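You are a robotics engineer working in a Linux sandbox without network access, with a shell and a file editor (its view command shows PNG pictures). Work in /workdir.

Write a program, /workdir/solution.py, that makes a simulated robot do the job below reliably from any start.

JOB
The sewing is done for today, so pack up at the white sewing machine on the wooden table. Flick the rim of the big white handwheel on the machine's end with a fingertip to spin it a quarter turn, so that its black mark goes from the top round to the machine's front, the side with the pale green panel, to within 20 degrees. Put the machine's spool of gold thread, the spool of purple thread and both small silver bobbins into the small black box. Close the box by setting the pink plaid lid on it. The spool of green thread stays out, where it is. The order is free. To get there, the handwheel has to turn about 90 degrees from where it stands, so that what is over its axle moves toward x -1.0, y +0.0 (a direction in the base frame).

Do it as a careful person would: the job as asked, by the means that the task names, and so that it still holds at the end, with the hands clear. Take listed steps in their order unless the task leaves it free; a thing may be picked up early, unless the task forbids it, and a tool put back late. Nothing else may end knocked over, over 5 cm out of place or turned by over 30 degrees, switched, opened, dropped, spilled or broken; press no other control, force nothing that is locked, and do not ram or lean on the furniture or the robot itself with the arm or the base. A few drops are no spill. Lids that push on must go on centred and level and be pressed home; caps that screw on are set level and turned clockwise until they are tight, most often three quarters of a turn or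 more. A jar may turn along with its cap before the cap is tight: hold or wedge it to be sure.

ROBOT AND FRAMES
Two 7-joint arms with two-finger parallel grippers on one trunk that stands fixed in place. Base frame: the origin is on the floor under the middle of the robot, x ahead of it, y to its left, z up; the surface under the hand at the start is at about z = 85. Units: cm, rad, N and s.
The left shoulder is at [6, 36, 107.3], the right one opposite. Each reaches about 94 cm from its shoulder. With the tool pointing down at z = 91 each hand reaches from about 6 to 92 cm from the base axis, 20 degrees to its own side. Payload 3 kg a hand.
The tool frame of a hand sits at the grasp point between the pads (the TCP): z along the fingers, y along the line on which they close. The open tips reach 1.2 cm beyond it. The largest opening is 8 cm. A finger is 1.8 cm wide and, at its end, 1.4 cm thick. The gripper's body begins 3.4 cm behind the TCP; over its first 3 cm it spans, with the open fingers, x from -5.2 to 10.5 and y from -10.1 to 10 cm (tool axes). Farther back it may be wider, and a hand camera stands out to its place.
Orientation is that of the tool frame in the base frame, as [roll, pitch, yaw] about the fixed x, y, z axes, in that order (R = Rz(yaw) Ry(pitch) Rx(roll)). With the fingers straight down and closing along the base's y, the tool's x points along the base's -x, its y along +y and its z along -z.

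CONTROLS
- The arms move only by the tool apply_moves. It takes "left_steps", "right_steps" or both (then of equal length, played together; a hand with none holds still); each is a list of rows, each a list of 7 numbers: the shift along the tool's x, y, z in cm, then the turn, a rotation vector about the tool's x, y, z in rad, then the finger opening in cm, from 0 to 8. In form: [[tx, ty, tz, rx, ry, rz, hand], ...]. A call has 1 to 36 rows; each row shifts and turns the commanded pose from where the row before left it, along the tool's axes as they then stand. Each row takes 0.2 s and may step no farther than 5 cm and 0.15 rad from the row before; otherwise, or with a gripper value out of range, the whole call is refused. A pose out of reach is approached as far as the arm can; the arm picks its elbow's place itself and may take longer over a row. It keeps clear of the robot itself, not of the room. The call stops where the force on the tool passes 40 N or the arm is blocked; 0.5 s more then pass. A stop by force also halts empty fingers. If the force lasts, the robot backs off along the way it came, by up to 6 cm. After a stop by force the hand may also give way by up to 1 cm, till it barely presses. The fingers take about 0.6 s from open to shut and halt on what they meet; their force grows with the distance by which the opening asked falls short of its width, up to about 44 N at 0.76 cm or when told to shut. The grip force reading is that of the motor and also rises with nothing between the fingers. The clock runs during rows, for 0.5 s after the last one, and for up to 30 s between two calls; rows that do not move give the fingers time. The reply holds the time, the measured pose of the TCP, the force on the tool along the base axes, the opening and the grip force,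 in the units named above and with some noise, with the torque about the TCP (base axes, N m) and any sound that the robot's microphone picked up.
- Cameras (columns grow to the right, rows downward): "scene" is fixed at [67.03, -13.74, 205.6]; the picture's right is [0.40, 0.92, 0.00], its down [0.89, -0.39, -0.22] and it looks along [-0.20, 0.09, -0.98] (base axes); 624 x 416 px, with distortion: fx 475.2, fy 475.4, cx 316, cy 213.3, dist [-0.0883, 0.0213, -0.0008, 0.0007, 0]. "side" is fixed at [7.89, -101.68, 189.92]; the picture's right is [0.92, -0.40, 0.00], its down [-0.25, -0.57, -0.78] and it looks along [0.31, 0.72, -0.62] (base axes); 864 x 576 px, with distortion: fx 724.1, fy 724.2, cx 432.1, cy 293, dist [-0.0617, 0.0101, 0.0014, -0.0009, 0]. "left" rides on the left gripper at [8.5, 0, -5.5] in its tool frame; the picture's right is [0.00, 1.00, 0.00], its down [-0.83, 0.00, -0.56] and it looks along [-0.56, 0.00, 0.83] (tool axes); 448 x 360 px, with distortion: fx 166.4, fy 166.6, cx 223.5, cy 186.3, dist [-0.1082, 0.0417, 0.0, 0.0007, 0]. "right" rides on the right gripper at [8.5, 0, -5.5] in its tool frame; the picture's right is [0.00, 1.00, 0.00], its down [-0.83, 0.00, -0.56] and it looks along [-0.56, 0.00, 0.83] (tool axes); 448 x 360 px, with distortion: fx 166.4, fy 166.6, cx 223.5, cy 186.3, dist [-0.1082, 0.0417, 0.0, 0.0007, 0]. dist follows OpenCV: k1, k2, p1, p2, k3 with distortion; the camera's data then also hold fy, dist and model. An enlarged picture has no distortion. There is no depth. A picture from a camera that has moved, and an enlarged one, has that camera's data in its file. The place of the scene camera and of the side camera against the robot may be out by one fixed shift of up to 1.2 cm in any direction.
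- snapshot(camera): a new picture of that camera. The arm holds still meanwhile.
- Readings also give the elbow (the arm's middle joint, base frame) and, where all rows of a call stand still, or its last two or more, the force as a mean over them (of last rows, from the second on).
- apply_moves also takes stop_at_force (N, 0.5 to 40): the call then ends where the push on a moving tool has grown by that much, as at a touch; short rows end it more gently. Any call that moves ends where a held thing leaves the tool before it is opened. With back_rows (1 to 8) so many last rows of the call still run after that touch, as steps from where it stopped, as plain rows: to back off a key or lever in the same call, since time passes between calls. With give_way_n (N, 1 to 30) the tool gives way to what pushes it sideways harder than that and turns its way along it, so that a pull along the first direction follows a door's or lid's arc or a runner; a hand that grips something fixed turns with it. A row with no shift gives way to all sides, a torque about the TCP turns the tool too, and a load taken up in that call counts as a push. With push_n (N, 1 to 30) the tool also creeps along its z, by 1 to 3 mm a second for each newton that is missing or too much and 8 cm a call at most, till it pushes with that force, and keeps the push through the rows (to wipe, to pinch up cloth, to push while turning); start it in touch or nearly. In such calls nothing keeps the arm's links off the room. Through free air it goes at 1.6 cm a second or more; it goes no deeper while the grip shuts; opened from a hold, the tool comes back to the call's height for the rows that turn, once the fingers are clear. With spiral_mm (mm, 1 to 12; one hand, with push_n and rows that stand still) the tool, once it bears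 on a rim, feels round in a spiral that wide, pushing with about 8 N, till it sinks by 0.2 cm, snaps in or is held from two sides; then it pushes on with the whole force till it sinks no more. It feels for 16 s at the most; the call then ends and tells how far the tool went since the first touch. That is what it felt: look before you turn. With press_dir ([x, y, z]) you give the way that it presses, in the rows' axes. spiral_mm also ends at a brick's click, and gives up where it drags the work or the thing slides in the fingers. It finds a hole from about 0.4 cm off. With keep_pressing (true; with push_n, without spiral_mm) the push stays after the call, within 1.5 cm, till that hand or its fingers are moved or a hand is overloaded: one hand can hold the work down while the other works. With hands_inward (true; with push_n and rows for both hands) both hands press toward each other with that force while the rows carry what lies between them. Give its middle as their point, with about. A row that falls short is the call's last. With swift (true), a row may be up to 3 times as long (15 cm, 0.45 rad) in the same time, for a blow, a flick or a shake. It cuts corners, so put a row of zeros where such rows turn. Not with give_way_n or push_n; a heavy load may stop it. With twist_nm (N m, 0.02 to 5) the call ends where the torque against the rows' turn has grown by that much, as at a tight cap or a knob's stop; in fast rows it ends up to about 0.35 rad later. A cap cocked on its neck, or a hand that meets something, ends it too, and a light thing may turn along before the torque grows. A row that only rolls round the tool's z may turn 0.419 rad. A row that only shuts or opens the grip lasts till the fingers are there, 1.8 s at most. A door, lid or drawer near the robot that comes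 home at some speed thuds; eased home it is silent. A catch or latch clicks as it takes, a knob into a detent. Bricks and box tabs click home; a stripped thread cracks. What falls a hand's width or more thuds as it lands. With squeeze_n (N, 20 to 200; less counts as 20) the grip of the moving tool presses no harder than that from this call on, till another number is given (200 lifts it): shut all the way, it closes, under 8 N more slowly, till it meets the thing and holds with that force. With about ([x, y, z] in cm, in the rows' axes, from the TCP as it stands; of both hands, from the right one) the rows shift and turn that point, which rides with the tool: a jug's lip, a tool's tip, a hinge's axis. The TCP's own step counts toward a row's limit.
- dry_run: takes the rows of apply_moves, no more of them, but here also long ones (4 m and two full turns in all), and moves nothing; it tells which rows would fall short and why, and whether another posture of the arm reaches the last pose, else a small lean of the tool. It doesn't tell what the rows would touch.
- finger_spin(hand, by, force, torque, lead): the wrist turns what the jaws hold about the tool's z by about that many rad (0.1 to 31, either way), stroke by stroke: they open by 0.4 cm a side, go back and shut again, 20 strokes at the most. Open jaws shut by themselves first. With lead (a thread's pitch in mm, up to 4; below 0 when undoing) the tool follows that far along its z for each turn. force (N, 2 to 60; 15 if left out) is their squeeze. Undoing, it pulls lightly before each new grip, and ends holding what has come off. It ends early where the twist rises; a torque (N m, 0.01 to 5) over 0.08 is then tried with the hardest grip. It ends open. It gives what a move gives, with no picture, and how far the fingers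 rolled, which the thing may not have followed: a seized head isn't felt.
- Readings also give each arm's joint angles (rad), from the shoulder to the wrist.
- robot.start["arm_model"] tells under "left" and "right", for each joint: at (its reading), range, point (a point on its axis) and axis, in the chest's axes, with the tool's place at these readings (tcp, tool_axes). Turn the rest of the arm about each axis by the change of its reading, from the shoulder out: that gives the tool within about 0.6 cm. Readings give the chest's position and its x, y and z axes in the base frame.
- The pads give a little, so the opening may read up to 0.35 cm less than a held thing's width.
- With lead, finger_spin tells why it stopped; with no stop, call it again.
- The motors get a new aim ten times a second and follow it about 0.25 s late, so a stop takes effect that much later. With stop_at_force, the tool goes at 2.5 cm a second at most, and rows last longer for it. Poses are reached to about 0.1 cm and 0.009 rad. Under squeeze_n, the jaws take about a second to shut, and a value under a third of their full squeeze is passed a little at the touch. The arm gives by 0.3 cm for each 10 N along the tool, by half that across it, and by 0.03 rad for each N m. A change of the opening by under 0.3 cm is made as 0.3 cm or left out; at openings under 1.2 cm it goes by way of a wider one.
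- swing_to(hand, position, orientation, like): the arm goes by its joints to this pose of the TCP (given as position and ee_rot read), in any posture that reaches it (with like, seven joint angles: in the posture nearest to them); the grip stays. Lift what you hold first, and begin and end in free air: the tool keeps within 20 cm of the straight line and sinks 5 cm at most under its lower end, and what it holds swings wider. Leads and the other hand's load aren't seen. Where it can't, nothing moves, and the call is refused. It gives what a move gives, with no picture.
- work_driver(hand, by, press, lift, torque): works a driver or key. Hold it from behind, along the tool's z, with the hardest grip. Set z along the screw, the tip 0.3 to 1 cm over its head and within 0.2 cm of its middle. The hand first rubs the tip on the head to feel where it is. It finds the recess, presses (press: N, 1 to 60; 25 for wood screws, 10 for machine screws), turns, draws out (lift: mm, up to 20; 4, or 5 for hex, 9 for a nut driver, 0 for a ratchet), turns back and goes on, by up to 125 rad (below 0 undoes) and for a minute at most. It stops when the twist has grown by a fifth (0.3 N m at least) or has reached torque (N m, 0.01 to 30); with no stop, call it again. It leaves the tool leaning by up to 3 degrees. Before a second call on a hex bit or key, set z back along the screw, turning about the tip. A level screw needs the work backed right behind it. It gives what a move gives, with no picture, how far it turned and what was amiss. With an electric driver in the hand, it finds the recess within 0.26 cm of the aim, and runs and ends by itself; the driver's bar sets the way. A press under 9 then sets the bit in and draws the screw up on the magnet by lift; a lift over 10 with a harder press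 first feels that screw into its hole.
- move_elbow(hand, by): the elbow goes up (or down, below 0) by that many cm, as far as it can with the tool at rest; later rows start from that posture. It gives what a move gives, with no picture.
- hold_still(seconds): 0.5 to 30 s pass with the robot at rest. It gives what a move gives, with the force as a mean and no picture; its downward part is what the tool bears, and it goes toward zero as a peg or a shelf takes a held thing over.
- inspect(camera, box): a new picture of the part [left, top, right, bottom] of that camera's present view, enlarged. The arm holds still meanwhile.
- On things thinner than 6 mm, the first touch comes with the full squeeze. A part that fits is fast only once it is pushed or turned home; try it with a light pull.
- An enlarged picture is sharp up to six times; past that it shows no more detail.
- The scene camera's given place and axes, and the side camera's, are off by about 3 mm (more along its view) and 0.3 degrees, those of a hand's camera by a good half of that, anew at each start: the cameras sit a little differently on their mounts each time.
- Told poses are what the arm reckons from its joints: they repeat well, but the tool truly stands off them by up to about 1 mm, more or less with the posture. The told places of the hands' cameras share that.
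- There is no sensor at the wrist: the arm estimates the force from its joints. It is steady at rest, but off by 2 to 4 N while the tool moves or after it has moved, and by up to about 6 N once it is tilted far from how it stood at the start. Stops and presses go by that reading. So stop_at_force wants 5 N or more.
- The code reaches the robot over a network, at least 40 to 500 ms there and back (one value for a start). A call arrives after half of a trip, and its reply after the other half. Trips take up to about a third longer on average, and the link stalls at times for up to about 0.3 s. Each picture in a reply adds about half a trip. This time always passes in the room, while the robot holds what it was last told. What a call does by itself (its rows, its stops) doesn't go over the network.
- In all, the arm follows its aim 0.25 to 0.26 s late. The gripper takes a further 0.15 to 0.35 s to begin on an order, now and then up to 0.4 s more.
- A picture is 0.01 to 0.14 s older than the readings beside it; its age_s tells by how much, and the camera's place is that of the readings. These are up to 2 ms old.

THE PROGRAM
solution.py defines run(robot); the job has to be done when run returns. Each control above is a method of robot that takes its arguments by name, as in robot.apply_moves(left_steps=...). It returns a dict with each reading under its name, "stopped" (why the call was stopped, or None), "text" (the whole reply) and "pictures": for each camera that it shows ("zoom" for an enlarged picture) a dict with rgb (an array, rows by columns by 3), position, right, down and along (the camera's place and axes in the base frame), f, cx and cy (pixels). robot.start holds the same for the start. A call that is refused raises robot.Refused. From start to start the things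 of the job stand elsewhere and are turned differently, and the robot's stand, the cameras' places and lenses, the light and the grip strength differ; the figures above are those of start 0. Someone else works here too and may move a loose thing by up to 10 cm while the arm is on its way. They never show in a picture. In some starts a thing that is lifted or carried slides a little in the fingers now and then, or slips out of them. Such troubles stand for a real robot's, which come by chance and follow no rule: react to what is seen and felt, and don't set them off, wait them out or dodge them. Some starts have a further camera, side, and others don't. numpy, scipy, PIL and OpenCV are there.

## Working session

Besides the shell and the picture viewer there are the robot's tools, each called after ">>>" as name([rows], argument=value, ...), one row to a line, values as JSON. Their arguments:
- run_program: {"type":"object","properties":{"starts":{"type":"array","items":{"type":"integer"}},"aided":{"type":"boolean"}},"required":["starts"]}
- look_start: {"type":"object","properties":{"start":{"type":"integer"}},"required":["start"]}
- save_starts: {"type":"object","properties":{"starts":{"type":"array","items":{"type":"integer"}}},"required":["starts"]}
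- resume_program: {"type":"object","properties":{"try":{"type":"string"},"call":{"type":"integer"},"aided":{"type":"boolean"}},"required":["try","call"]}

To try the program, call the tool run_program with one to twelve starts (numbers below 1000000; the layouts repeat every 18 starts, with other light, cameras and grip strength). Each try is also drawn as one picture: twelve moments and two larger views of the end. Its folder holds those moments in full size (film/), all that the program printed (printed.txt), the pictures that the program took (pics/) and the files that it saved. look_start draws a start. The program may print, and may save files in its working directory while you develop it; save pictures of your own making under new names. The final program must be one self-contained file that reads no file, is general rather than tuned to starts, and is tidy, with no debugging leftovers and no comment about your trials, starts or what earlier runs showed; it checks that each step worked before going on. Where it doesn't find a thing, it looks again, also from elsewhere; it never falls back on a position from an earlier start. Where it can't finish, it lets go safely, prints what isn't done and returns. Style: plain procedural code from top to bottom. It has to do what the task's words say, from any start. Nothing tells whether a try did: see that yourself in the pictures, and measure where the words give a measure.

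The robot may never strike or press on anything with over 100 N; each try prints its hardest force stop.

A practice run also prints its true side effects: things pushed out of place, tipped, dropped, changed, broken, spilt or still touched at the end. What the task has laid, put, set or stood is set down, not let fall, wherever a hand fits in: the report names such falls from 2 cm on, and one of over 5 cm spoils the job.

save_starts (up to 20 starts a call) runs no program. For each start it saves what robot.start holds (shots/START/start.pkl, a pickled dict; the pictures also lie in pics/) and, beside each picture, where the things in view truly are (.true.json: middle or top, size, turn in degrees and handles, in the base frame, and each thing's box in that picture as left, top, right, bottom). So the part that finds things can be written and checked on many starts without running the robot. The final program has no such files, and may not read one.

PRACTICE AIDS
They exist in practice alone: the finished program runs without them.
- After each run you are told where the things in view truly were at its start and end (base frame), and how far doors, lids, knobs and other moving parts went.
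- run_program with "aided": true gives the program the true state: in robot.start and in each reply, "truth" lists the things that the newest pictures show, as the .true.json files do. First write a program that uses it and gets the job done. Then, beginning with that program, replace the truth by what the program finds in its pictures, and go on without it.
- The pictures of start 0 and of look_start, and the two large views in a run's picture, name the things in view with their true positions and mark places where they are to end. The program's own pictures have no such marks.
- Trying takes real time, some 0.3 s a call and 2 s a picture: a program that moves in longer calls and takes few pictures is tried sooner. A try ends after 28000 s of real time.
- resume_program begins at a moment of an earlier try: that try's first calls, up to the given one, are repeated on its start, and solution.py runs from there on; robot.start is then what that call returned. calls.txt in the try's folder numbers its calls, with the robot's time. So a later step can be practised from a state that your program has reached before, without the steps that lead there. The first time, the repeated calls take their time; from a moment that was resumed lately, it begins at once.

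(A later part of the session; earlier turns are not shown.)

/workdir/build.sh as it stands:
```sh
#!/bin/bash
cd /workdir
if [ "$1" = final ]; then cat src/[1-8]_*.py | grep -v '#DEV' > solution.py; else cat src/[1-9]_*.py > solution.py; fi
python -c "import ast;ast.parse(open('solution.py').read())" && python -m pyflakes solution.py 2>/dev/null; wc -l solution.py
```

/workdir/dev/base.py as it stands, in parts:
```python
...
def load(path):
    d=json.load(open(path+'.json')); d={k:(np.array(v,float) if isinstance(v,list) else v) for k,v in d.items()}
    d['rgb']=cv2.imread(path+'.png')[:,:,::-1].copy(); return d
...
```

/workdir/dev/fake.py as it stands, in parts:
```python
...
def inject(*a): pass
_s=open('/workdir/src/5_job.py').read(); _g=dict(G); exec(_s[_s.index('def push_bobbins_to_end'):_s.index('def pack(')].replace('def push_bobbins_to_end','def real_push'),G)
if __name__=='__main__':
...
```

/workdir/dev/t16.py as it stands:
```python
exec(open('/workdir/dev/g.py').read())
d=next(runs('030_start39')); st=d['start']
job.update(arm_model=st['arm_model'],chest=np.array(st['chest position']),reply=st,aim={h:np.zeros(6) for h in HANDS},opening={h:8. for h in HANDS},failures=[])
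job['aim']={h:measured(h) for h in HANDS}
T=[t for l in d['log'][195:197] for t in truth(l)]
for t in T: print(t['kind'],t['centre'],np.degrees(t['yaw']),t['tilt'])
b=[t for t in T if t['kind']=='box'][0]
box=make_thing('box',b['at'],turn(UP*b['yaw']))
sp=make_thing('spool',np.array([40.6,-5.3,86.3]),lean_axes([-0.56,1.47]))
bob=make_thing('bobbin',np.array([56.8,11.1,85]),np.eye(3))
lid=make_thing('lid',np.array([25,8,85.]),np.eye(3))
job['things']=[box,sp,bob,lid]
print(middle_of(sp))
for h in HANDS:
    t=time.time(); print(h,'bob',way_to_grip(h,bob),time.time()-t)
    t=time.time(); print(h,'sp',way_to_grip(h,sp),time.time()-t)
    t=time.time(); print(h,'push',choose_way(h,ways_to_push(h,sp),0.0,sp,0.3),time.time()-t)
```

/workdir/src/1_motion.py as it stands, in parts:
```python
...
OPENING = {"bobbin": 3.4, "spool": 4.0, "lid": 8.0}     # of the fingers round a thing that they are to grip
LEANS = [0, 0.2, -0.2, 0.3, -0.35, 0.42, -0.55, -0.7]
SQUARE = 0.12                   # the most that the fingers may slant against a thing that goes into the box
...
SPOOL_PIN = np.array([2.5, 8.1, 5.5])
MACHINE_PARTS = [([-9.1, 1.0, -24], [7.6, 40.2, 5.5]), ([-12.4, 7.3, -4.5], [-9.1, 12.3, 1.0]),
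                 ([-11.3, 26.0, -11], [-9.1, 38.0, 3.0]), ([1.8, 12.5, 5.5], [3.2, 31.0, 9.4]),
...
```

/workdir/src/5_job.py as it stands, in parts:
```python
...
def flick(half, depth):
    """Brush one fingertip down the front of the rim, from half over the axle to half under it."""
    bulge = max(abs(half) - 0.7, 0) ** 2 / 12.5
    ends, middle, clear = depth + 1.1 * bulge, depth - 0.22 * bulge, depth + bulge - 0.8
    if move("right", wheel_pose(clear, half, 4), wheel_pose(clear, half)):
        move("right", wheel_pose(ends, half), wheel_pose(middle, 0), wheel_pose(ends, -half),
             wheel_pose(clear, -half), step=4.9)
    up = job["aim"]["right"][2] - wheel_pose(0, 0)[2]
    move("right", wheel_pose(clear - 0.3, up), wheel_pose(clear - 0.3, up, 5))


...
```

>>> run_program(starts=[115,131,133,129,125,132,113,116], aided=true)

```text
start 115: the program ran to its end; ended at 22 s after 18 calls; force stops 0; side effects: none; picture: runs/033_start115/film.png
truly, at the start (base frame, cm): handwheel middle [84.0, 6.9, 109.0], turned to -0.0 degrees (shut 0.0, open 360.0); bobbin middle [54.8, 13.3, 85.6], turned -163.0 degrees; black pin box middle [40.0, -5.6, 87.6], turned -20.0 degrees; bobbin middle [69.5, 34.0, 85.6], turned -39.0 degrees; gold topstitching thread middle [86.5, 15.0, 116.6], turned -90.0 degrees; thread spool middle [52.0, -34.1, 87.1], turned -67.0 degrees; plaid box lid middle [38.8, 11.7, 86.2], turned -116.0 degrees
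truly, at the end (base frame, cm): handwheel middle [84.0, 6.9, 109.0], turned to 86.3 degrees (shut 0.0, open 360.0); bobbin middle [54.8, 13.3, 85.6], turned -163.0 degrees; black pin box middle [40.0, -5.6, 87.6], turned -20.0 degrees; bobbin middle [69.5, 34.0, 85.6], turned -39.0 degrees; gold topstitching thread middle [86.5, 15.0, 116.6], turned -90.0 degrees; thread spool middle [52.0, -34.1, 87.1], turned -67.0 degrees; plaid box lid middle [38.8, 11.7, 86.2], turned -116.0 degrees; stitch dial middle [73.6, 16.7, 107.2], turned to -40.0 degrees (shut -40.0, open 40.0); linen square middle [80.3, -12.3, 86.7], its own corners [[65.5, 2.2, 86.7], [65.1, -24.0, 87.4], [93.4, -25.5, 86.7], [94.1, 0.6, 87.1]], 100% lying open; felt pressing board middle [80.0, -12.0, 85.8], turned -90.0 degrees; sewing machine middle [82.9, 27.4, 102.2], turned -90.0 degrees; iron heat dial middle [115.0, -4.5, 93.5], turned to 0.0 degrees (shut 0.0, open 270.0); presser foot lever middle [77.0, 34.9, 103.2], turned to 0.0 degrees (shut 0.0, open 45.0); iron middle [115.0, -3.0, 93.2], turned -90.0 degrees; silicone iron rest middle [115.0, -3.0, 85.3], turned -90.0 degrees
truly, parts that move: handwheel turns from 0 (shut) to 360 (open) degrees: -0 at the start, -0 to 86.3 on the way, 86.3 at the end; stitch dial turns from -40 (shut) to 40 (open) degrees: -40 at the start, -40 to -40 on the way, -40 at the end; iron heat dial turns from 0 (shut) to 270 (open) degrees: 0 at the start, 0 to 0 on the way, 0 at the end; presser foot lever turns from 0 (shut) to 45 (open) degrees: 0 at the start, 0 to 0 on the way, 0 at the end
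   calib left [ 8.3  -0.05 -5.41] 0.68
   calib right [ 8.72  0.15 -5.49] 0.66
   wheel -3 (7) score 0.43 moved [-0.1  0.2 -0. ] err [-0.01  0.11 -0.02] -0.0
   wheel 87 (7) score 0.44 moved [ 0.  0. -0.] err [-0.01  0.12 -0.03] 86.3
All done.
t 22.0 []

start 131: the program ran to its end; ended at 25 s after 24 calls; force stops 0; side effects: none; picture: runs/033_start131/film.png
truly, at the start (base frame, cm): handwheel middle [69.0, 6.9, 109.0], turned to -0.0 degrees (shut 0.0, open 360.0); bobbin middle [27.9, 19.7, 85.6], turned -94.0 degrees; black pin box middle [22.0, -5.4, 87.6], turned -95.0 degrees; bobbin middle [55.3, 12.2, 85.6], turned 40.0 degrees; gold topstitching thread middle [71.5, 15.0, 116.6], turned -90.0 degrees; thread spool middle [39.5, -4.7, 87.1], turned -160.0 degrees; plaid box lid middle [38.1, 12.6, 86.2], turned 171.0 degrees
truly, at the end (base frame, cm): handwheel middle [69.0, 6.9, 109.0], turned to 87.9 degrees (shut 0.0, open 360.0); bobbin middle [27.9, 19.7, 85.6], turned -94.0 degrees; black pin box middle [22.0, -5.4, 87.6], turned -95.0 degrees; bobbin middle [55.3, 12.2, 85.6], turned 40.0 degrees; gold topstitching thread middle [71.5, 15.0, 116.6], turned -90.0 degrees; thread spool middle [39.5, -4.7, 87.1], turned -160.0 degrees; plaid box lid middle [38.1, 12.6, 86.2], turned 171.0 degrees; stitch dial middle [58.5, 16.7, 107.2], turned to -40.0 degrees (shut -40.0, open 40.0); linen square middle [65.3, -12.3, 86.7], its own corners [[50.5, 2.2, 86.7], [50.1, -24.0, 87.4], [78.4, -25.5, 86.7], [79.1, 0.6, 87.1]], 100% lying open; felt pressing board middle [65.0, -12.0, 85.8], turned -90.0 degrees; sewing machine middle [67.9, 27.4, 102.2], turned -90.0 degrees; iron heat dial middle [100.0, -4.5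, 93.5], turned to 0.0 degrees (shut 0.0, open 270.0); iron middle [100.0, -3.0, 93.2], turned -90.0 degrees; presser foot lever middle [62.0, 34.9, 103.2], turned to 0.0 degrees (shut 0.0, open 45.0); silicone iron rest middle [100.0, -3.0, 85.3], turned -90.0 degrees
truly, parts that move: handwheel turns from 0 (shut) to 360 (open) degrees: -0 at the start, -0 to 87.9 on the way, 87.9 at the end; stitch dial turns from -40 (shut) to 40 (open) degrees: -40 at the start, -40 to -40 on the way, -40 at the end; iron heat dial turns from 0 (shut) to 270 (open) degrees: 0 at the start, 0 to 0 on the way, 0 at the end; presser foot lever turns from 0 (shut) to 45 (open) degrees: 0 at the start, 0 to 0 on the way, 0 at the end; presser foot slides from 0 (shut) to 10 (open) mm: 0 at the start, 0 to 0 on the way, 0 at the end
   calib left [ 8.59  0.03 -5.54] 0.69
   calib right [ 8.53  0.09 -5.56] 0.69
   wheel -3 (8) score 0.45 moved [ 0.   0.1 -0. ] err [ 0.    0.02 -0.05] -0.0
   wheel 72 (7) score 0.45 moved [-0.  0.  0.] err [-0.    0.03 -0.04] 71.6
   wheel 89 (7) score 0.45 moved [ 0. -0. -0.] err [ 0.01 -0.   -0.07] 87.9
All done.
t 24.9 []

start 133: the program ran to its end; ended at 24 s after 18 calls; force stops 0; side effects: none; picture: runs/033_start133/film.png
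truly, at the start (base frame, cm): handwheel middle [84.0, 6.9, 109.0], turned to -0.0 degrees (shut 0.0, open 360.0); bobbin middle [54.8, 13.3, 85.6], turned -164.0 degrees; black pin box middle [40.0, -5.6, 87.6], turned -20.0 degrees; bobbin middle [69.5, 34.0, 85.6], turned -39.0 degrees; gold topstitching thread middle [86.5, 15.0, 116.6], turned -90.0 degrees; thread spool middle [52.0, -34.1, 87.1], turned -67.0 degrees; plaid box lid middle [38.8, 11.7, 86.2], turned -116.0 degrees; stitch dial middle [73.5, 16.7, 107.2], turned to -40.0 degrees (shut -40.0, open 40.0)
truly, at the end (base frame, cm): handwheel middle [84.0, 6.9, 109.0], turned to 79.4 degrees (shut 0.0, open 360.0); bobbin middle [54.8, 13.3, 85.6], turned -164.0 degrees; black pin box middle [40.0, -5.6, 87.6], turned -20.0 degrees; bobbin middle [69.5, 34.0, 85.6], turned -39.0 degrees; gold topstitching thread middle [86.5, 15.0, 116.6], turned -90.0 degrees; thread spool middle [52.0, -34.1, 87.1], turned -67.0 degrees; plaid box lid middle [38.8, 11.7, 86.2], turned -116.0 degrees; stitch dial middle [73.5, 16.7, 107.2], turned to -40.0 degrees (shut -40.0, open 40.0); linen square middle [80.3, -12.3, 86.7], its own corners [[65.5, 2.2, 86.7], [65.1, -24.0, 87.4], [93.4, -25.5, 86.7], [94.1, 0.6, 87.1]], 100% lying open; felt pressing board middle [80.0, -12.0, 85.8], turned -90.0 degrees; sewing machine middle [82.9, 27.4, 102.2], turned -90.0 degrees; iron heat dial middle [115.0, -4.5, 93.5], turned to 0.0 degrees (shut 0.0, open 270.0); presser foot lever middle [77.0, 34.9, 103.2], turned to 0.0 degrees (shut 0.0, open 45.0); iron middle [115.0, -3.0, 93.2], turned -90.0 degrees; silicone iron rest middle [115.0, -3.0, 85.3], turned -90.0 degrees
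truly, parts that move: handwheel turns from 0 (shut) to 360 (open) degrees: -0 at the start, -0 to 79.4 on the way, 79.4 at the end; stitch dial turns from -40 (shut) to 40 (open) degrees: -40 at the start, -40 to -40 on the way, -40 at the end; iron heat dial turns from 0 (shut) to 270 (open) degrees: 0 at the start, 0 to 0 on the way, 0 at the end; presser foot lever turns from 0 (shut) to 45 (open) degrees: 0 at the start, 0 to 0 on the way, 0 at the end
   calib left [ 8.45  0.16 -5.66] 0.69
   calib right [ 8.51  0.08 -5.69] 0.62
   wheel -3 (7) score 0.42 moved [-0.2  0.5  0.1] err [-0.08  0.18  0.05] -0.0
   wheel 80 (6) score 0.41 moved [-0.  0. -0.] err [-0.09  0.19  0.02] 79.4
All done.
t 23.2 []

start 129: the program ran to its end; ended at 25 s after 24 calls; force stops 0; side effects: none; picture: runs/033_start129/film.png
truly, at the start (base frame, cm): handwheel middle [69.0, -3.1, 109.0], turned to -0.0 degrees (shut 0.0, open 360.0); bobbin middle [51.9, 2.5, 85.6], turned 18.0 degrees; black pin box middle [36.0, -6.3, 87.6], turned 115.0 degrees; bobbin middle [45.0, -2.4, 85.6], turned 76.0 degrees; gold topstitching thread middle [71.5, 5.0, 116.6], turned -90.0 degrees; thread spool middle [27.4, -8.1, 87.1], turned -52.0 degrees; plaid box lid middle [24.8, 8.1, 86.2], turned 165.0 degrees; stitch dial middle [58.5, 6.7, 107.2], turned to -40.0 degrees (shut -40.0, open 40.0)
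truly, at the end (base frame, cm): handwheel middle [69.0, -3.1, 109.0], turned to 84.9 degrees (shut 0.0, open 360.0); bobbin middle [51.9, 2.5, 85.6], turned 18.0 degrees; black pin box middle [36.0, -6.3, 87.6], turned 115.0 degrees; bobbin middle [45.0, -2.4, 85.6], turned 76.0 degrees; gold topstitching thread middle [71.5, 5.0, 116.6], turned -90.0 degrees; thread spool middle [27.4, -8.1, 87.1], turned -52.0 degrees; plaid box lid middle [24.8, 8.1, 86.2], turned 165.0 degrees; stitch dial middle [58.5, 6.7, 107.2], turned to -40.0 degrees (shut -40.0, open 40.0); linen square middle [65.3, -22.3, 86.7], its own corners [[50.5, -7.8, 86.7], [50.1, -34.0, 87.4], [78.4, -35.5, 86.7], [79.1, -9.4, 87.1]], 100% lying open; felt pressing board middle [65.0, -22.0, 85.8], turned -90.0 degrees; sewing machine middle [67.9, 17.4, 102.2], turned -90.0 degrees; iron heat dial middle [100.0, -14.5, 93.5], turned to 0.0 degrees (shut 0.0, open 270.0); presser foot lever middle [62.0, 24.9, 103.2], turned to 0.0 degrees (shut 0.0, open 45.0); iron middle [100.0, -13.0, 93.2], turned -90.0 degrees; silicone iron rest middle [100.0, -13.0, 85.3], turned -90.0 degrees
truly, parts that move: handwheel turns from 0 (shut) to 360 (open) degrees: -0 at the start, -0 to 84.9 on the way, 84.9 at the end; stitch dial turns from -40 (shut) to 40 (open) degrees: -40 at the start, -40 to -40 on the way, -40 at the end; presser foot lever turns from 0 (shut) to 45 (open) degrees: 0 at the start, 0 to 0 on the way, 0 at the end; start and stop key slides from 0 (shut) to 2 (open) mm: -0 at the start, -0 to -0 on the way, -0 at the end; iron heat dial turns from 0 (shut) to 270 (open) degrees: 0 at the start, 0 to 0 on the way, 0 at the end
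   calib left [ 8.59  0.17 -5.56] 0.7
   calib right [ 8.39  0.08 -5.49] 0.6
   wheel -3 (7) score 0.44 moved [0.  0.1 0.1] err [0.01 0.07 0.07] -0.0
   wheel 75 (6) score 0.44 moved [-0.  0. -0.] err [0.   0.08 0.05] 74.0
   wheel 86 (7) score 0.43 moved [ 0. -0.  0.] err [0.   0.07 0.05] 84.9
All done.
t 25.2 []

start 125: the program ran to its end; ended at 18 s after 18 calls; force stops 0; side effects: none; picture: runs/033_start125/film.png
truly, at the start (base frame, cm): handwheel middle [69.0, 1.9, 109.0], turned to -0.0 degrees (shut 0.0, open 360.0); bobbin middle [52.9, 28.4, 85.6], turned -52.0 degrees; black pin box middle [35.7, -5.9, 87.6], turned 2.0 degrees; bobbin middle [39.8, 27.7, 85.6], turned 49.0 degrees; gold topstitching thread middle [71.5, 10.0, 116.6], turned -90.0 degrees; thread spool middle [27.1, -33.8, 87.1], turned -33.0 degrees; plaid box lid middle [28.6, 17.9, 86.2], turned 128.0 degrees; stitch dial middle [58.5, 11.7, 107.2], turned to -40.0 degrees (shut -40.0, open 40.0)
truly, at the end (base frame, cm): handwheel middle [69.0, 1.9, 109.0], turned to 92.7 degrees (shut 0.0, open 360.0); bobbin middle [52.9, 28.4, 85.6], turned -52.0 degrees; black pin box middle [35.7, -5.9, 87.6], turned 2.0 degrees; bobbin middle [39.8, 27.7, 85.6], turned 49.0 degrees; gold topstitching thread middle [71.5, 10.0, 116.6], turned -90.0 degrees; thread spool middle [27.1, -33.8, 87.1], turned -33.0 degrees; plaid box lid middle [28.6, 17.9, 86.2], turned 128.0 degrees; stitch dial middle [58.5, 11.7, 107.2], turned to -40.0 degrees (shut -40.0, open 40.0); linen square middle [65.3, -17.3, 86.7], its own corners [[50.5, -2.8, 86.7], [50.1, -29.0, 87.4], [78.4, -30.5, 86.7], [79.1, -4.4, 87.1]], 100% lying open; felt pressing board middle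 [65.0, -17.0, 85.8], turned -90.0 degrees; sewing machine middle [67.9, 22.4, 102.2], turned -90.0 degrees; iron heat dial middle [100.0, -9.5, 93.5], turned to 0.0 degrees (shut 0.0, open 270.0); presser foot lever middle [62.0, 29.9, 103.2], turned to 0.0 degrees (shut 0.0, open 45.0); iron middle [100.0, -8.0, 93.2], turned -90.0 degrees; silicone iron rest middle [100.0, -8.0, 85.3], turned -90.0 degrees
truly, parts that move: handwheel turns from 0 (shut) to 360 (open) degrees: -0 at the start, -0 to 92.7 on the way, 92.7 at the end; stitch dial turns from -40 (shut) to 40 (open) degrees: -40 at the start, -40 to -40 on the way, -40 at the end; presser foot lever turns from 0 (shut) to 45 (open) degrees: 0 at the start, 0 to 0 on the way, 0 at the end; iron heat dial turns from 0 (shut) to 270 (open) degrees: 0 at the start, 0 to 0 on the way, 0 at the end
   calib left [ 8.2  -0.01 -5.45] 0.65
   calib right [ 8.63 -0.02 -5.5 ] 0.66
   wheel -3 (7) score 0.42 moved [0.2 0.3 0. ] err [-0.07  0.15  0.02] -0.0
   wheel 94 (7) score 0.40 moved [-0. -0. -0.] err [-0.11  0.15  0.  ] 92.7
All done.
t 18.2 []

start 132: the program ran to its end; ended at 29 s after 24 calls; force stops 0; side effects: none; picture: runs/033_start132/film.png
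truly, at the start (base frame, cm): handwheel middle [74.0, 16.9, 109.0], turned to -0.0 degrees (shut 0.0, open 360.0); bobbin middle [43.5, 31.7, 85.6], turned 113.0 degrees; black pin box middle [34.1, 12.9, 87.6], turned 45.0 degrees; bobbin middle [51.2, 21.5, 85.6], turned -21.0 degrees; gold topstitching thread middle [76.5, 25.0, 116.6], turned -90.0 degrees; thread spool middle [41.7, -23.0, 87.1], turned 63.0 degrees; plaid box lid middle [32.3, 30.3, 86.2], turned -44.0 degrees; stitch dial middle [63.5, 26.7, 107.2], turned to -40.0 degrees (shut -40.0, open 40.0); presser foot lever middle [67.0, 44.9, 103.2], turned to 0.0 degrees (shut 0.0, open 45.0)
truly, at the end (base frame, cm): handwheel middle [74.0, 16.9, 109.0], turned to 85.9 degrees (shut 0.0, open 360.0); bobbin middle [43.5, 31.7, 85.6], turned 113.0 degrees; black pin box middle [34.1, 12.9, 87.6], turned 45.0 degrees; bobbin middle [51.2, 21.5, 85.6], turned -21.0 degrees; gold topstitching thread middle [76.5, 25.0, 116.6], turned -90.0 degrees; thread spool middle [41.7, -23.0, 87.1], turned 63.0 degrees; plaid box lid middle [32.3, 30.3, 86.2], turned -44.0 degrees; stitch dial middle [63.6, 26.7, 107.2], turned to -40.0 degrees (shut -40.0, open 40.0); linen square middle [70.3, -2.3, 86.7], its own corners [[55.5, 12.2, 86.7], [55.1, -14.0, 87.4], [83.4, -15.5, 86.7], [84.1, 10.6, 87.1]], 100% lying open; felt pressing board middle [70.0, -2.0, 85.8], turned -90.0 degrees; sewing machine middle [72.9, 37.4, 102.2], turned -90.0 degrees; iron heat dial middle [105.0, 5.5, 93.5], turned to 0.0 degrees (shut 0.0, open 270.0); presser foot lever middle [67.0, 44.9, 103.2], turned to 0.0 degrees (shut 0.0, open 45.0); iron middle [105.0, 7.0, 93.2], turned -90.0 degrees; silicone iron rest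 middle [105.0, 7.0, 85.3], turned -90.0 degrees
truly, parts that move: handwheel turns from 0 (shut) to 360 (open) degrees: -0 at the start, -0 to 85.9 on the way, 85.9 at the end; stitch dial turns from -40 (shut) to 40 (open) degrees: -40 at the start, -40 to -40 on the way, -40 at the end; presser foot lever turns from 0 (shut) to 45 (open) degrees: 0 at the start, 0 to 0 on the way, 0 at the end; iron heat dial turns from 0 (shut) to 270 (open) degrees: 0 at the start, 0 to 0 on the way, 0 at the end
   calib left [ 8.44 -0.04 -5.29] 0.71
   calib right [ 8.74 -0.05 -5.91] 0.7
   wheel -3 (6) score 0.46 moved [-0.4  0.1 -0.2] err [-0.08  0.14 -0.21] -0.0
   wheel 70 (6) score 0.44 moved [-0. -0. -0.] err [-0.1   0.13 -0.21] 70.5
   wheel 87 (7) score 0.44 moved [0. 0. 0.] err [-0.09  0.16 -0.21] 85.9
All done.
t 28.9 []

start 113: the program ran to its end; ended at 26 s after 24 calls; force stops 0; side effects: none; picture: runs/033_start113/film.png
truly, at the start (base frame, cm): handwheel middle [69.0, 6.9, 109.0], turned to -0.0 degrees (shut 0.0, open 360.0); bobbin middle [27.9, 19.7, 85.6], turned -94.0 degrees; black pin box middle [22.0, -5.4, 87.6], turned -95.0 degrees; bobbin middle [55.3, 12.2, 85.6], turned 40.0 degrees; gold topstitching thread middle [71.5, 15.0, 116.6], turned -90.0 degrees; thread spool middle [39.5, -4.7, 87.1], turned -160.0 degrees; plaid box lid middle [38.1, 12.6, 86.2], turned 171.0 degrees
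truly, at the end (base frame, cm): handwheel middle [69.0, 6.9, 109.0], turned to 82.3 degrees (shut 0.0, open 360.0); bobbin middle [27.9, 19.7, 85.6], turned -94.0 degrees; black pin box middle [22.0, -5.4, 87.6], turned -95.0 degrees; bobbin middle [55.3, 12.2, 85.6], turned 40.0 degrees; gold topstitching thread middle [71.5, 15.0, 116.6], turned -90.0 degrees; thread spool middle [39.5, -4.7, 87.1], turned -160.0 degrees; plaid box lid middle [38.1, 12.6, 86.2], turned 171.0 degrees; stitch dial middle [58.5, 16.7, 107.2], turned to -40.0 degrees (shut -40.0, open 40.0); linen square middle [65.3, -12.3, 86.7], its own corners [[50.5, 2.2, 86.7], [50.1, -24.0, 87.4], [78.4, -25.5, 86.7], [79.1, 0.6, 87.1]], 100% lying open; felt pressing board middle [65.0, -12.0, 85.8], turned -90.0 degrees; sewing machine middle [67.9, 27.4, 102.2], turned -90.0 degrees; sewing machine power key middle [59.3, 19.5, 92.5], slid to -0.0 (shut 0.0, open 0.2); iron heat dial middle [100.0, -4.5, 93.5], turned to 0.0 degrees (shut 0.0, open 270.0); presser foot lever middle [62.0, 34.9, 103.2], turned to 0.0 degrees (shut 0.0, open 45.0); iron middle [100.0, -3.0, 93.2], turned -90.0 degrees; silicone iron rest middle [100.0, -3.0, 85.3], turned -90.0 degrees
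truly, parts that move: handwheel turns from 0 (shut) to 360 (open) degrees: -0 at the start, -0 to 82.3 on the way, 82.3 at the end; stitch dial turns from -40 (shut) to 40 (open) degrees: -40 at the start, -40 to -40 on the way, -40 at the end; sewing machine power key slides from 0 (shut) to 2 (open) mm: -0 at the start, -0 to -0 on the way, -0 at the end; iron heat dial turns from 0 (shut) to 270 (open) degrees: 0 at the start, 0 to 0 on the way, 0 at the end; presser foot lever turns from 0 (shut) to 45 (open) degrees: 0 at the start, 0 to 0 on the way, 0 at the end
   calib left [ 8.5  -0.03 -5.5 ] 0.68
   calib right [ 8.55 -0.02 -5.61] 0.66
   wheel -3 (7) score 0.39 moved [-0.3  0.2 -0. ] err [-0.07  0.16 -0.02] -0.0
   wheel 72 (6) score 0.39 moved [-0.  0.  0.] err [-0.08  0.18 -0.01] 72.3
   wheel 84 (6) score 0.39 moved [-0.  0. -0.] err [-0.08  0.19 -0.05] 82.3
All done.
t 25.5 []

start 116: the program ran to its end; ended at 31 s after 24 calls; force stops 0; side effects: none; picture: runs/033_start116/film.png
truly, at the start (base frame, cm): handwheel middle [69.0, 1.9, 109.0], turned to -0.0 degrees (shut 0.0, open 360.0); bobbin middle [39.8, 26.7, 85.6], turned 75.0 degrees; black pin box middle [40.9, -1.1, 87.6], turned 77.0 degrees; bobbin middle [35.8, 22.5, 85.6], turned 90.0 degrees; gold topstitching thread middle [71.5, 10.0, 116.6], turned -90.0 degrees; thread spool middle [30.0, -10.8, 87.1], turned -76.0 degrees; plaid box lid middle [26.3, 9.4, 86.2], turned -160.0 degrees; stitch dial middle [58.5, 11.7, 107.2], turned to -40.0 degrees (shut -40.0, open 40.0); presser foot lever middle [62.0, 29.9, 103.2], turned to 0.0 degrees (shut 0.0, open 45.0)
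truly, at the end (base frame, cm): handwheel middle [69.0, 1.9, 109.0], turned to 85.4 degrees (shut 0.0, open 360.0); bobbin middle [39.8, 26.7, 85.6], turned 75.0 degrees; black pin box middle [40.9, -1.1, 87.6], turned 77.0 degrees; bobbin middle [35.8, 22.5, 85.6], turned 90.0 degrees; gold topstitching thread middle [71.5, 10.0, 116.6], turned -90.0 degrees; thread spool middle [30.0, -10.8, 87.1], turned -76.0 degrees; plaid box lid middle [26.3, 9.4, 86.2], turned -160.0 degrees; stitch dial middle [58.5, 11.7, 107.2], turned to -40.0 degrees (shut -40.0, open 40.0); linen square middle [65.3, -17.3, 86.7], its own corners [[50.5, -2.8, 86.7], [50.1, -29.0, 87.4], [78.4, -30.5, 86.7], [79.1, -4.4, 87.1]], 100% lying open; felt pressing board middle [65.0, -17.0, 85.8], turned -90.0 degrees; sewing machine middle [67.9, 22.4, 102.2], turned -90.0 degrees; iron heat dial middle [100.0, -9.5, 93.5], turned to 0.0 degrees (shut 0.0, open 270.0); presser foot lever middle [62.0, 29.9, 103.2], turned to 0.0 degrees (shut 0.0, open 45.0); iron middle [100.0, -8.0, 93.2], turned -90.0 degrees; silicone iron rest middle [100.0, -8.0, 85.3], turned -90.0 degrees
truly, parts that move: handwheel turns from 0 (shut) to 360 (open) degrees: -0 at the start, -0 to 85.4 on the way, 85.4 at the end; stitch dial turns from -40 (shut) to 40 (open) degrees: -40 at the start, -40 to -40 on the way, -40 at the end; presser foot lever turns from 0 (shut) to 45 (open) degrees: 0 at the start, 0 to 0 on the way, 0 at the end; iron heat dial turns from 0 (shut) to 270 (open) degrees: 0 at the start, 0 to 0 on the way, 0 at the end
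   calib left [ 8.77 -0.05 -5.89] 0.68
   calib right [ 8.34  0.05 -5.6 ] 0.61
   wheel -3 (7) score 0.32 moved [ 0.2  0.  -0.1] err [-0.03  0.08 -0.11] -0.0
   wheel 75 (6) score 0.34 moved [-0.  0. -0.] err [-0.05  0.09 -0.13] 73.8
   wheel 86 (6) score 0.32 moved [-0. -0.  0.] err [-0.06  0.08 -0.1 ] 85.4
All done.
t 30.4 []
```

```bash
cd /workdir; python - <<'E'
import pickle,glob,numpy as np
seen={}
for f in sorted(glob.glob('runs/03[1-3]_*/log.pkl')):
    d=pickle.load(open(f,'rb'))
    W=[t['centre'] for l in d['log'] for t in l['truth'] or [] if t['name']=='handwheel'][0]
    for l in d['log']:
        for t in l['truth'] or []:
            if t['name'] not in seen and t['name'] not in('bobbin','thread spool','black pin box','plaid box lid'):
                seen[t['name']]=1; print(t['name'],np.subtract(t['centre'],W).round(1),t.get('size'),t.get('yaw'),[np.subtract(h,W).round(1) for h in t.get('handles',[])],t.get('axis'))
E
cut -c1-260 v/fake1.txt | grep -v ' OK ' | tail -n +17; grep -c ' OK ' v/fake1.txt
```

```text
handwheel [0. 0. 0.] None None [array([ 0. , -0.1,  0. ])] [0.0, -1.0, 0.0]
gold topstitching thread [2.5 8.1 7.6] [2.6, 2.6, 4.2] -90.0 [] None
stitch dial [-10.5   9.8  -1.8] None None [array([-11. ,   9.8,  -1.8])] [1.0, 0.0, 0.0]
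presser foot lever [-7.  28.  -5.8] None None [array([-8.8, 27.9, -5.8])] [0.0, -1.0, 0.0]
linen square [ -3.7 -19.2 -22.3] None None [] None
felt pressing board [ -4.  -18.9 -23.2] [32.0, 34.0, 1.6] -90.0 [] None
sewing machine [-1.1 20.5 -6.8] [39.2, 17.2, 34.5] -90.0 [] None
iron heat dial [ 31.  -11.4 -15.5] None None [array([ 31. , -11.4, -15.4])] [0.0, 0.0, -1.0]
iron [ 31.   -9.9 -15.8] [28.0, 11.5, 15.1] -90.0 [array([ 31. , -10.9, -10.5])] None
silicone iron rest [ 31.   -9.9 -23.7] [30.0, 14.0, 0.6] -90.0 [] None
denim offcut [-26.   34.1 -23.9] None None [] None
sewing machine power key [ -9.7  12.6 -16.5] None None [array([ -9.8,  12.6, -16.5])] [1.0, 0.0, 0.0]
presser foot [ -2.2  33.6 -11.3] None None [] [0.0, 0.0, -1.0]
denim shorts [ -5.6 -67.9 -23.7] None None [] None
feed dog [ -3.2  33.6 -15.5] None None [] [1.0, 0.0, 0.0]
start and stop key [-7.6 35.1 -5. ] None None [array([-7.7, 35.1, -5. ])] [1.0, 0.0, 0.0]
needle bar [ -3.5  33.5 -10. ] None None [] [0.0, 0.0, -1.0]
     Not done: the gold and the purple spool into the box; the lid onto the box.
     W [ 69.    6.9 109. ] [('box', [27.2, -9.4, 87.6], -0.38, [0.0, 0.0]), ('gold', [57.1, 12.4, 86.3], 0.0, [-0.1, 1.6]), ('lid', [27.8, 4.1, 86.2], 0.12, [0.0, 0.0]), ('green', [35.0, -25.1, 87.1], 0.0, [0.0, 0.0])]
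21
```

```bash
cd /workdir; python - <<'E'
def sub(f,a,b,n=1):
    s=open(f).read(); assert s.count(a)==n,(f,a,s.count(a)); open(f,'w').write(s.replace(a,b))
m,j='src/1_motion.py','src/5_job.py'
s=open(m).read(); i=s.index('MACHINE_PARTS = '); k=s.index('BOARD = ')
s=s[:i]+'''MACHINE_PARTS = [([-9.4, 1.0, -24], [7.6, 40.2, 5.5]),          # the body
                 ([-9.9, 2.0, -20], [-9.4, 14.2, 2.0]),         # the panel with the power key
                 ([-12.4, 7.3, -4.5], [-9.4, 12.3, 1.0]),       # the stitch dial
                 ([-11.3, 26.0, -11], [-9.4, 38.0, 3.0]),       # the presser foot lever and the start key
                 ([1.8, 12.5, 5.5], [3.2, 31.0, 9.4]),          # the carrying handle
                 ([-3.4, 4.7, 5.5], [-2.6, 5.5, 6.6]),          # the bobbin winder
                 ([-3.5, -0.9, -3.5], [3.5, 1.0, 3.5])]         # the handwheel
'''+s[k:]
open(m,'w').write(s)
sub(m,'0.42, -0.55, -0.7]','0.42, 0.48, -0.55, -0.7]')
sub(j,'depth + 1.1 * bulge','depth + 1.2 * bulge')
E
python dev/t16.py | grep -A1 bob | cut -c1-250 | tail -5; ./build.sh final; grep -n "print\|DEV\|trace\|log_\|inject" solution.py
```

```text
left bob [array([49.32, 11.1 , 99.  ,  0.  ,  0.48,  0.  ]), array([53.88, 11.1 , 90.24,  0.  ,  0.48,  0.  ]), array([55.73, 11.1 , 86.69,  0.  ,  0.48,  0.  ])] 3.6235265731811523
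left sp None 0.30766844749450684
--
right bob [array([49.32, 11.1 , 99.  ,  0.  ,  0.48,  0.  ]), array([53.88, 11.1 , 90.24,  0.  ,  0.48,  0.  ]), array([55.73, 11.1 , 86.69,  0.  ,  0.48,  0.  ])] 3.4757416248321533
right sp None 0.28288841247558594
1471 solution.py
1464:        print("The robot refused a call:", refusal)
1471:    print("Not done: " + "; ".join(missing) + "." if missing else "All done.")
```

```bash
cd /workdir; sed -i 's/# the presser foot lever and the start key/# the controls on the head/' src/1_motion.py; ./build.sh final; cp solution.py dev/final_v034.py
```

```text
1471 solution.py
```

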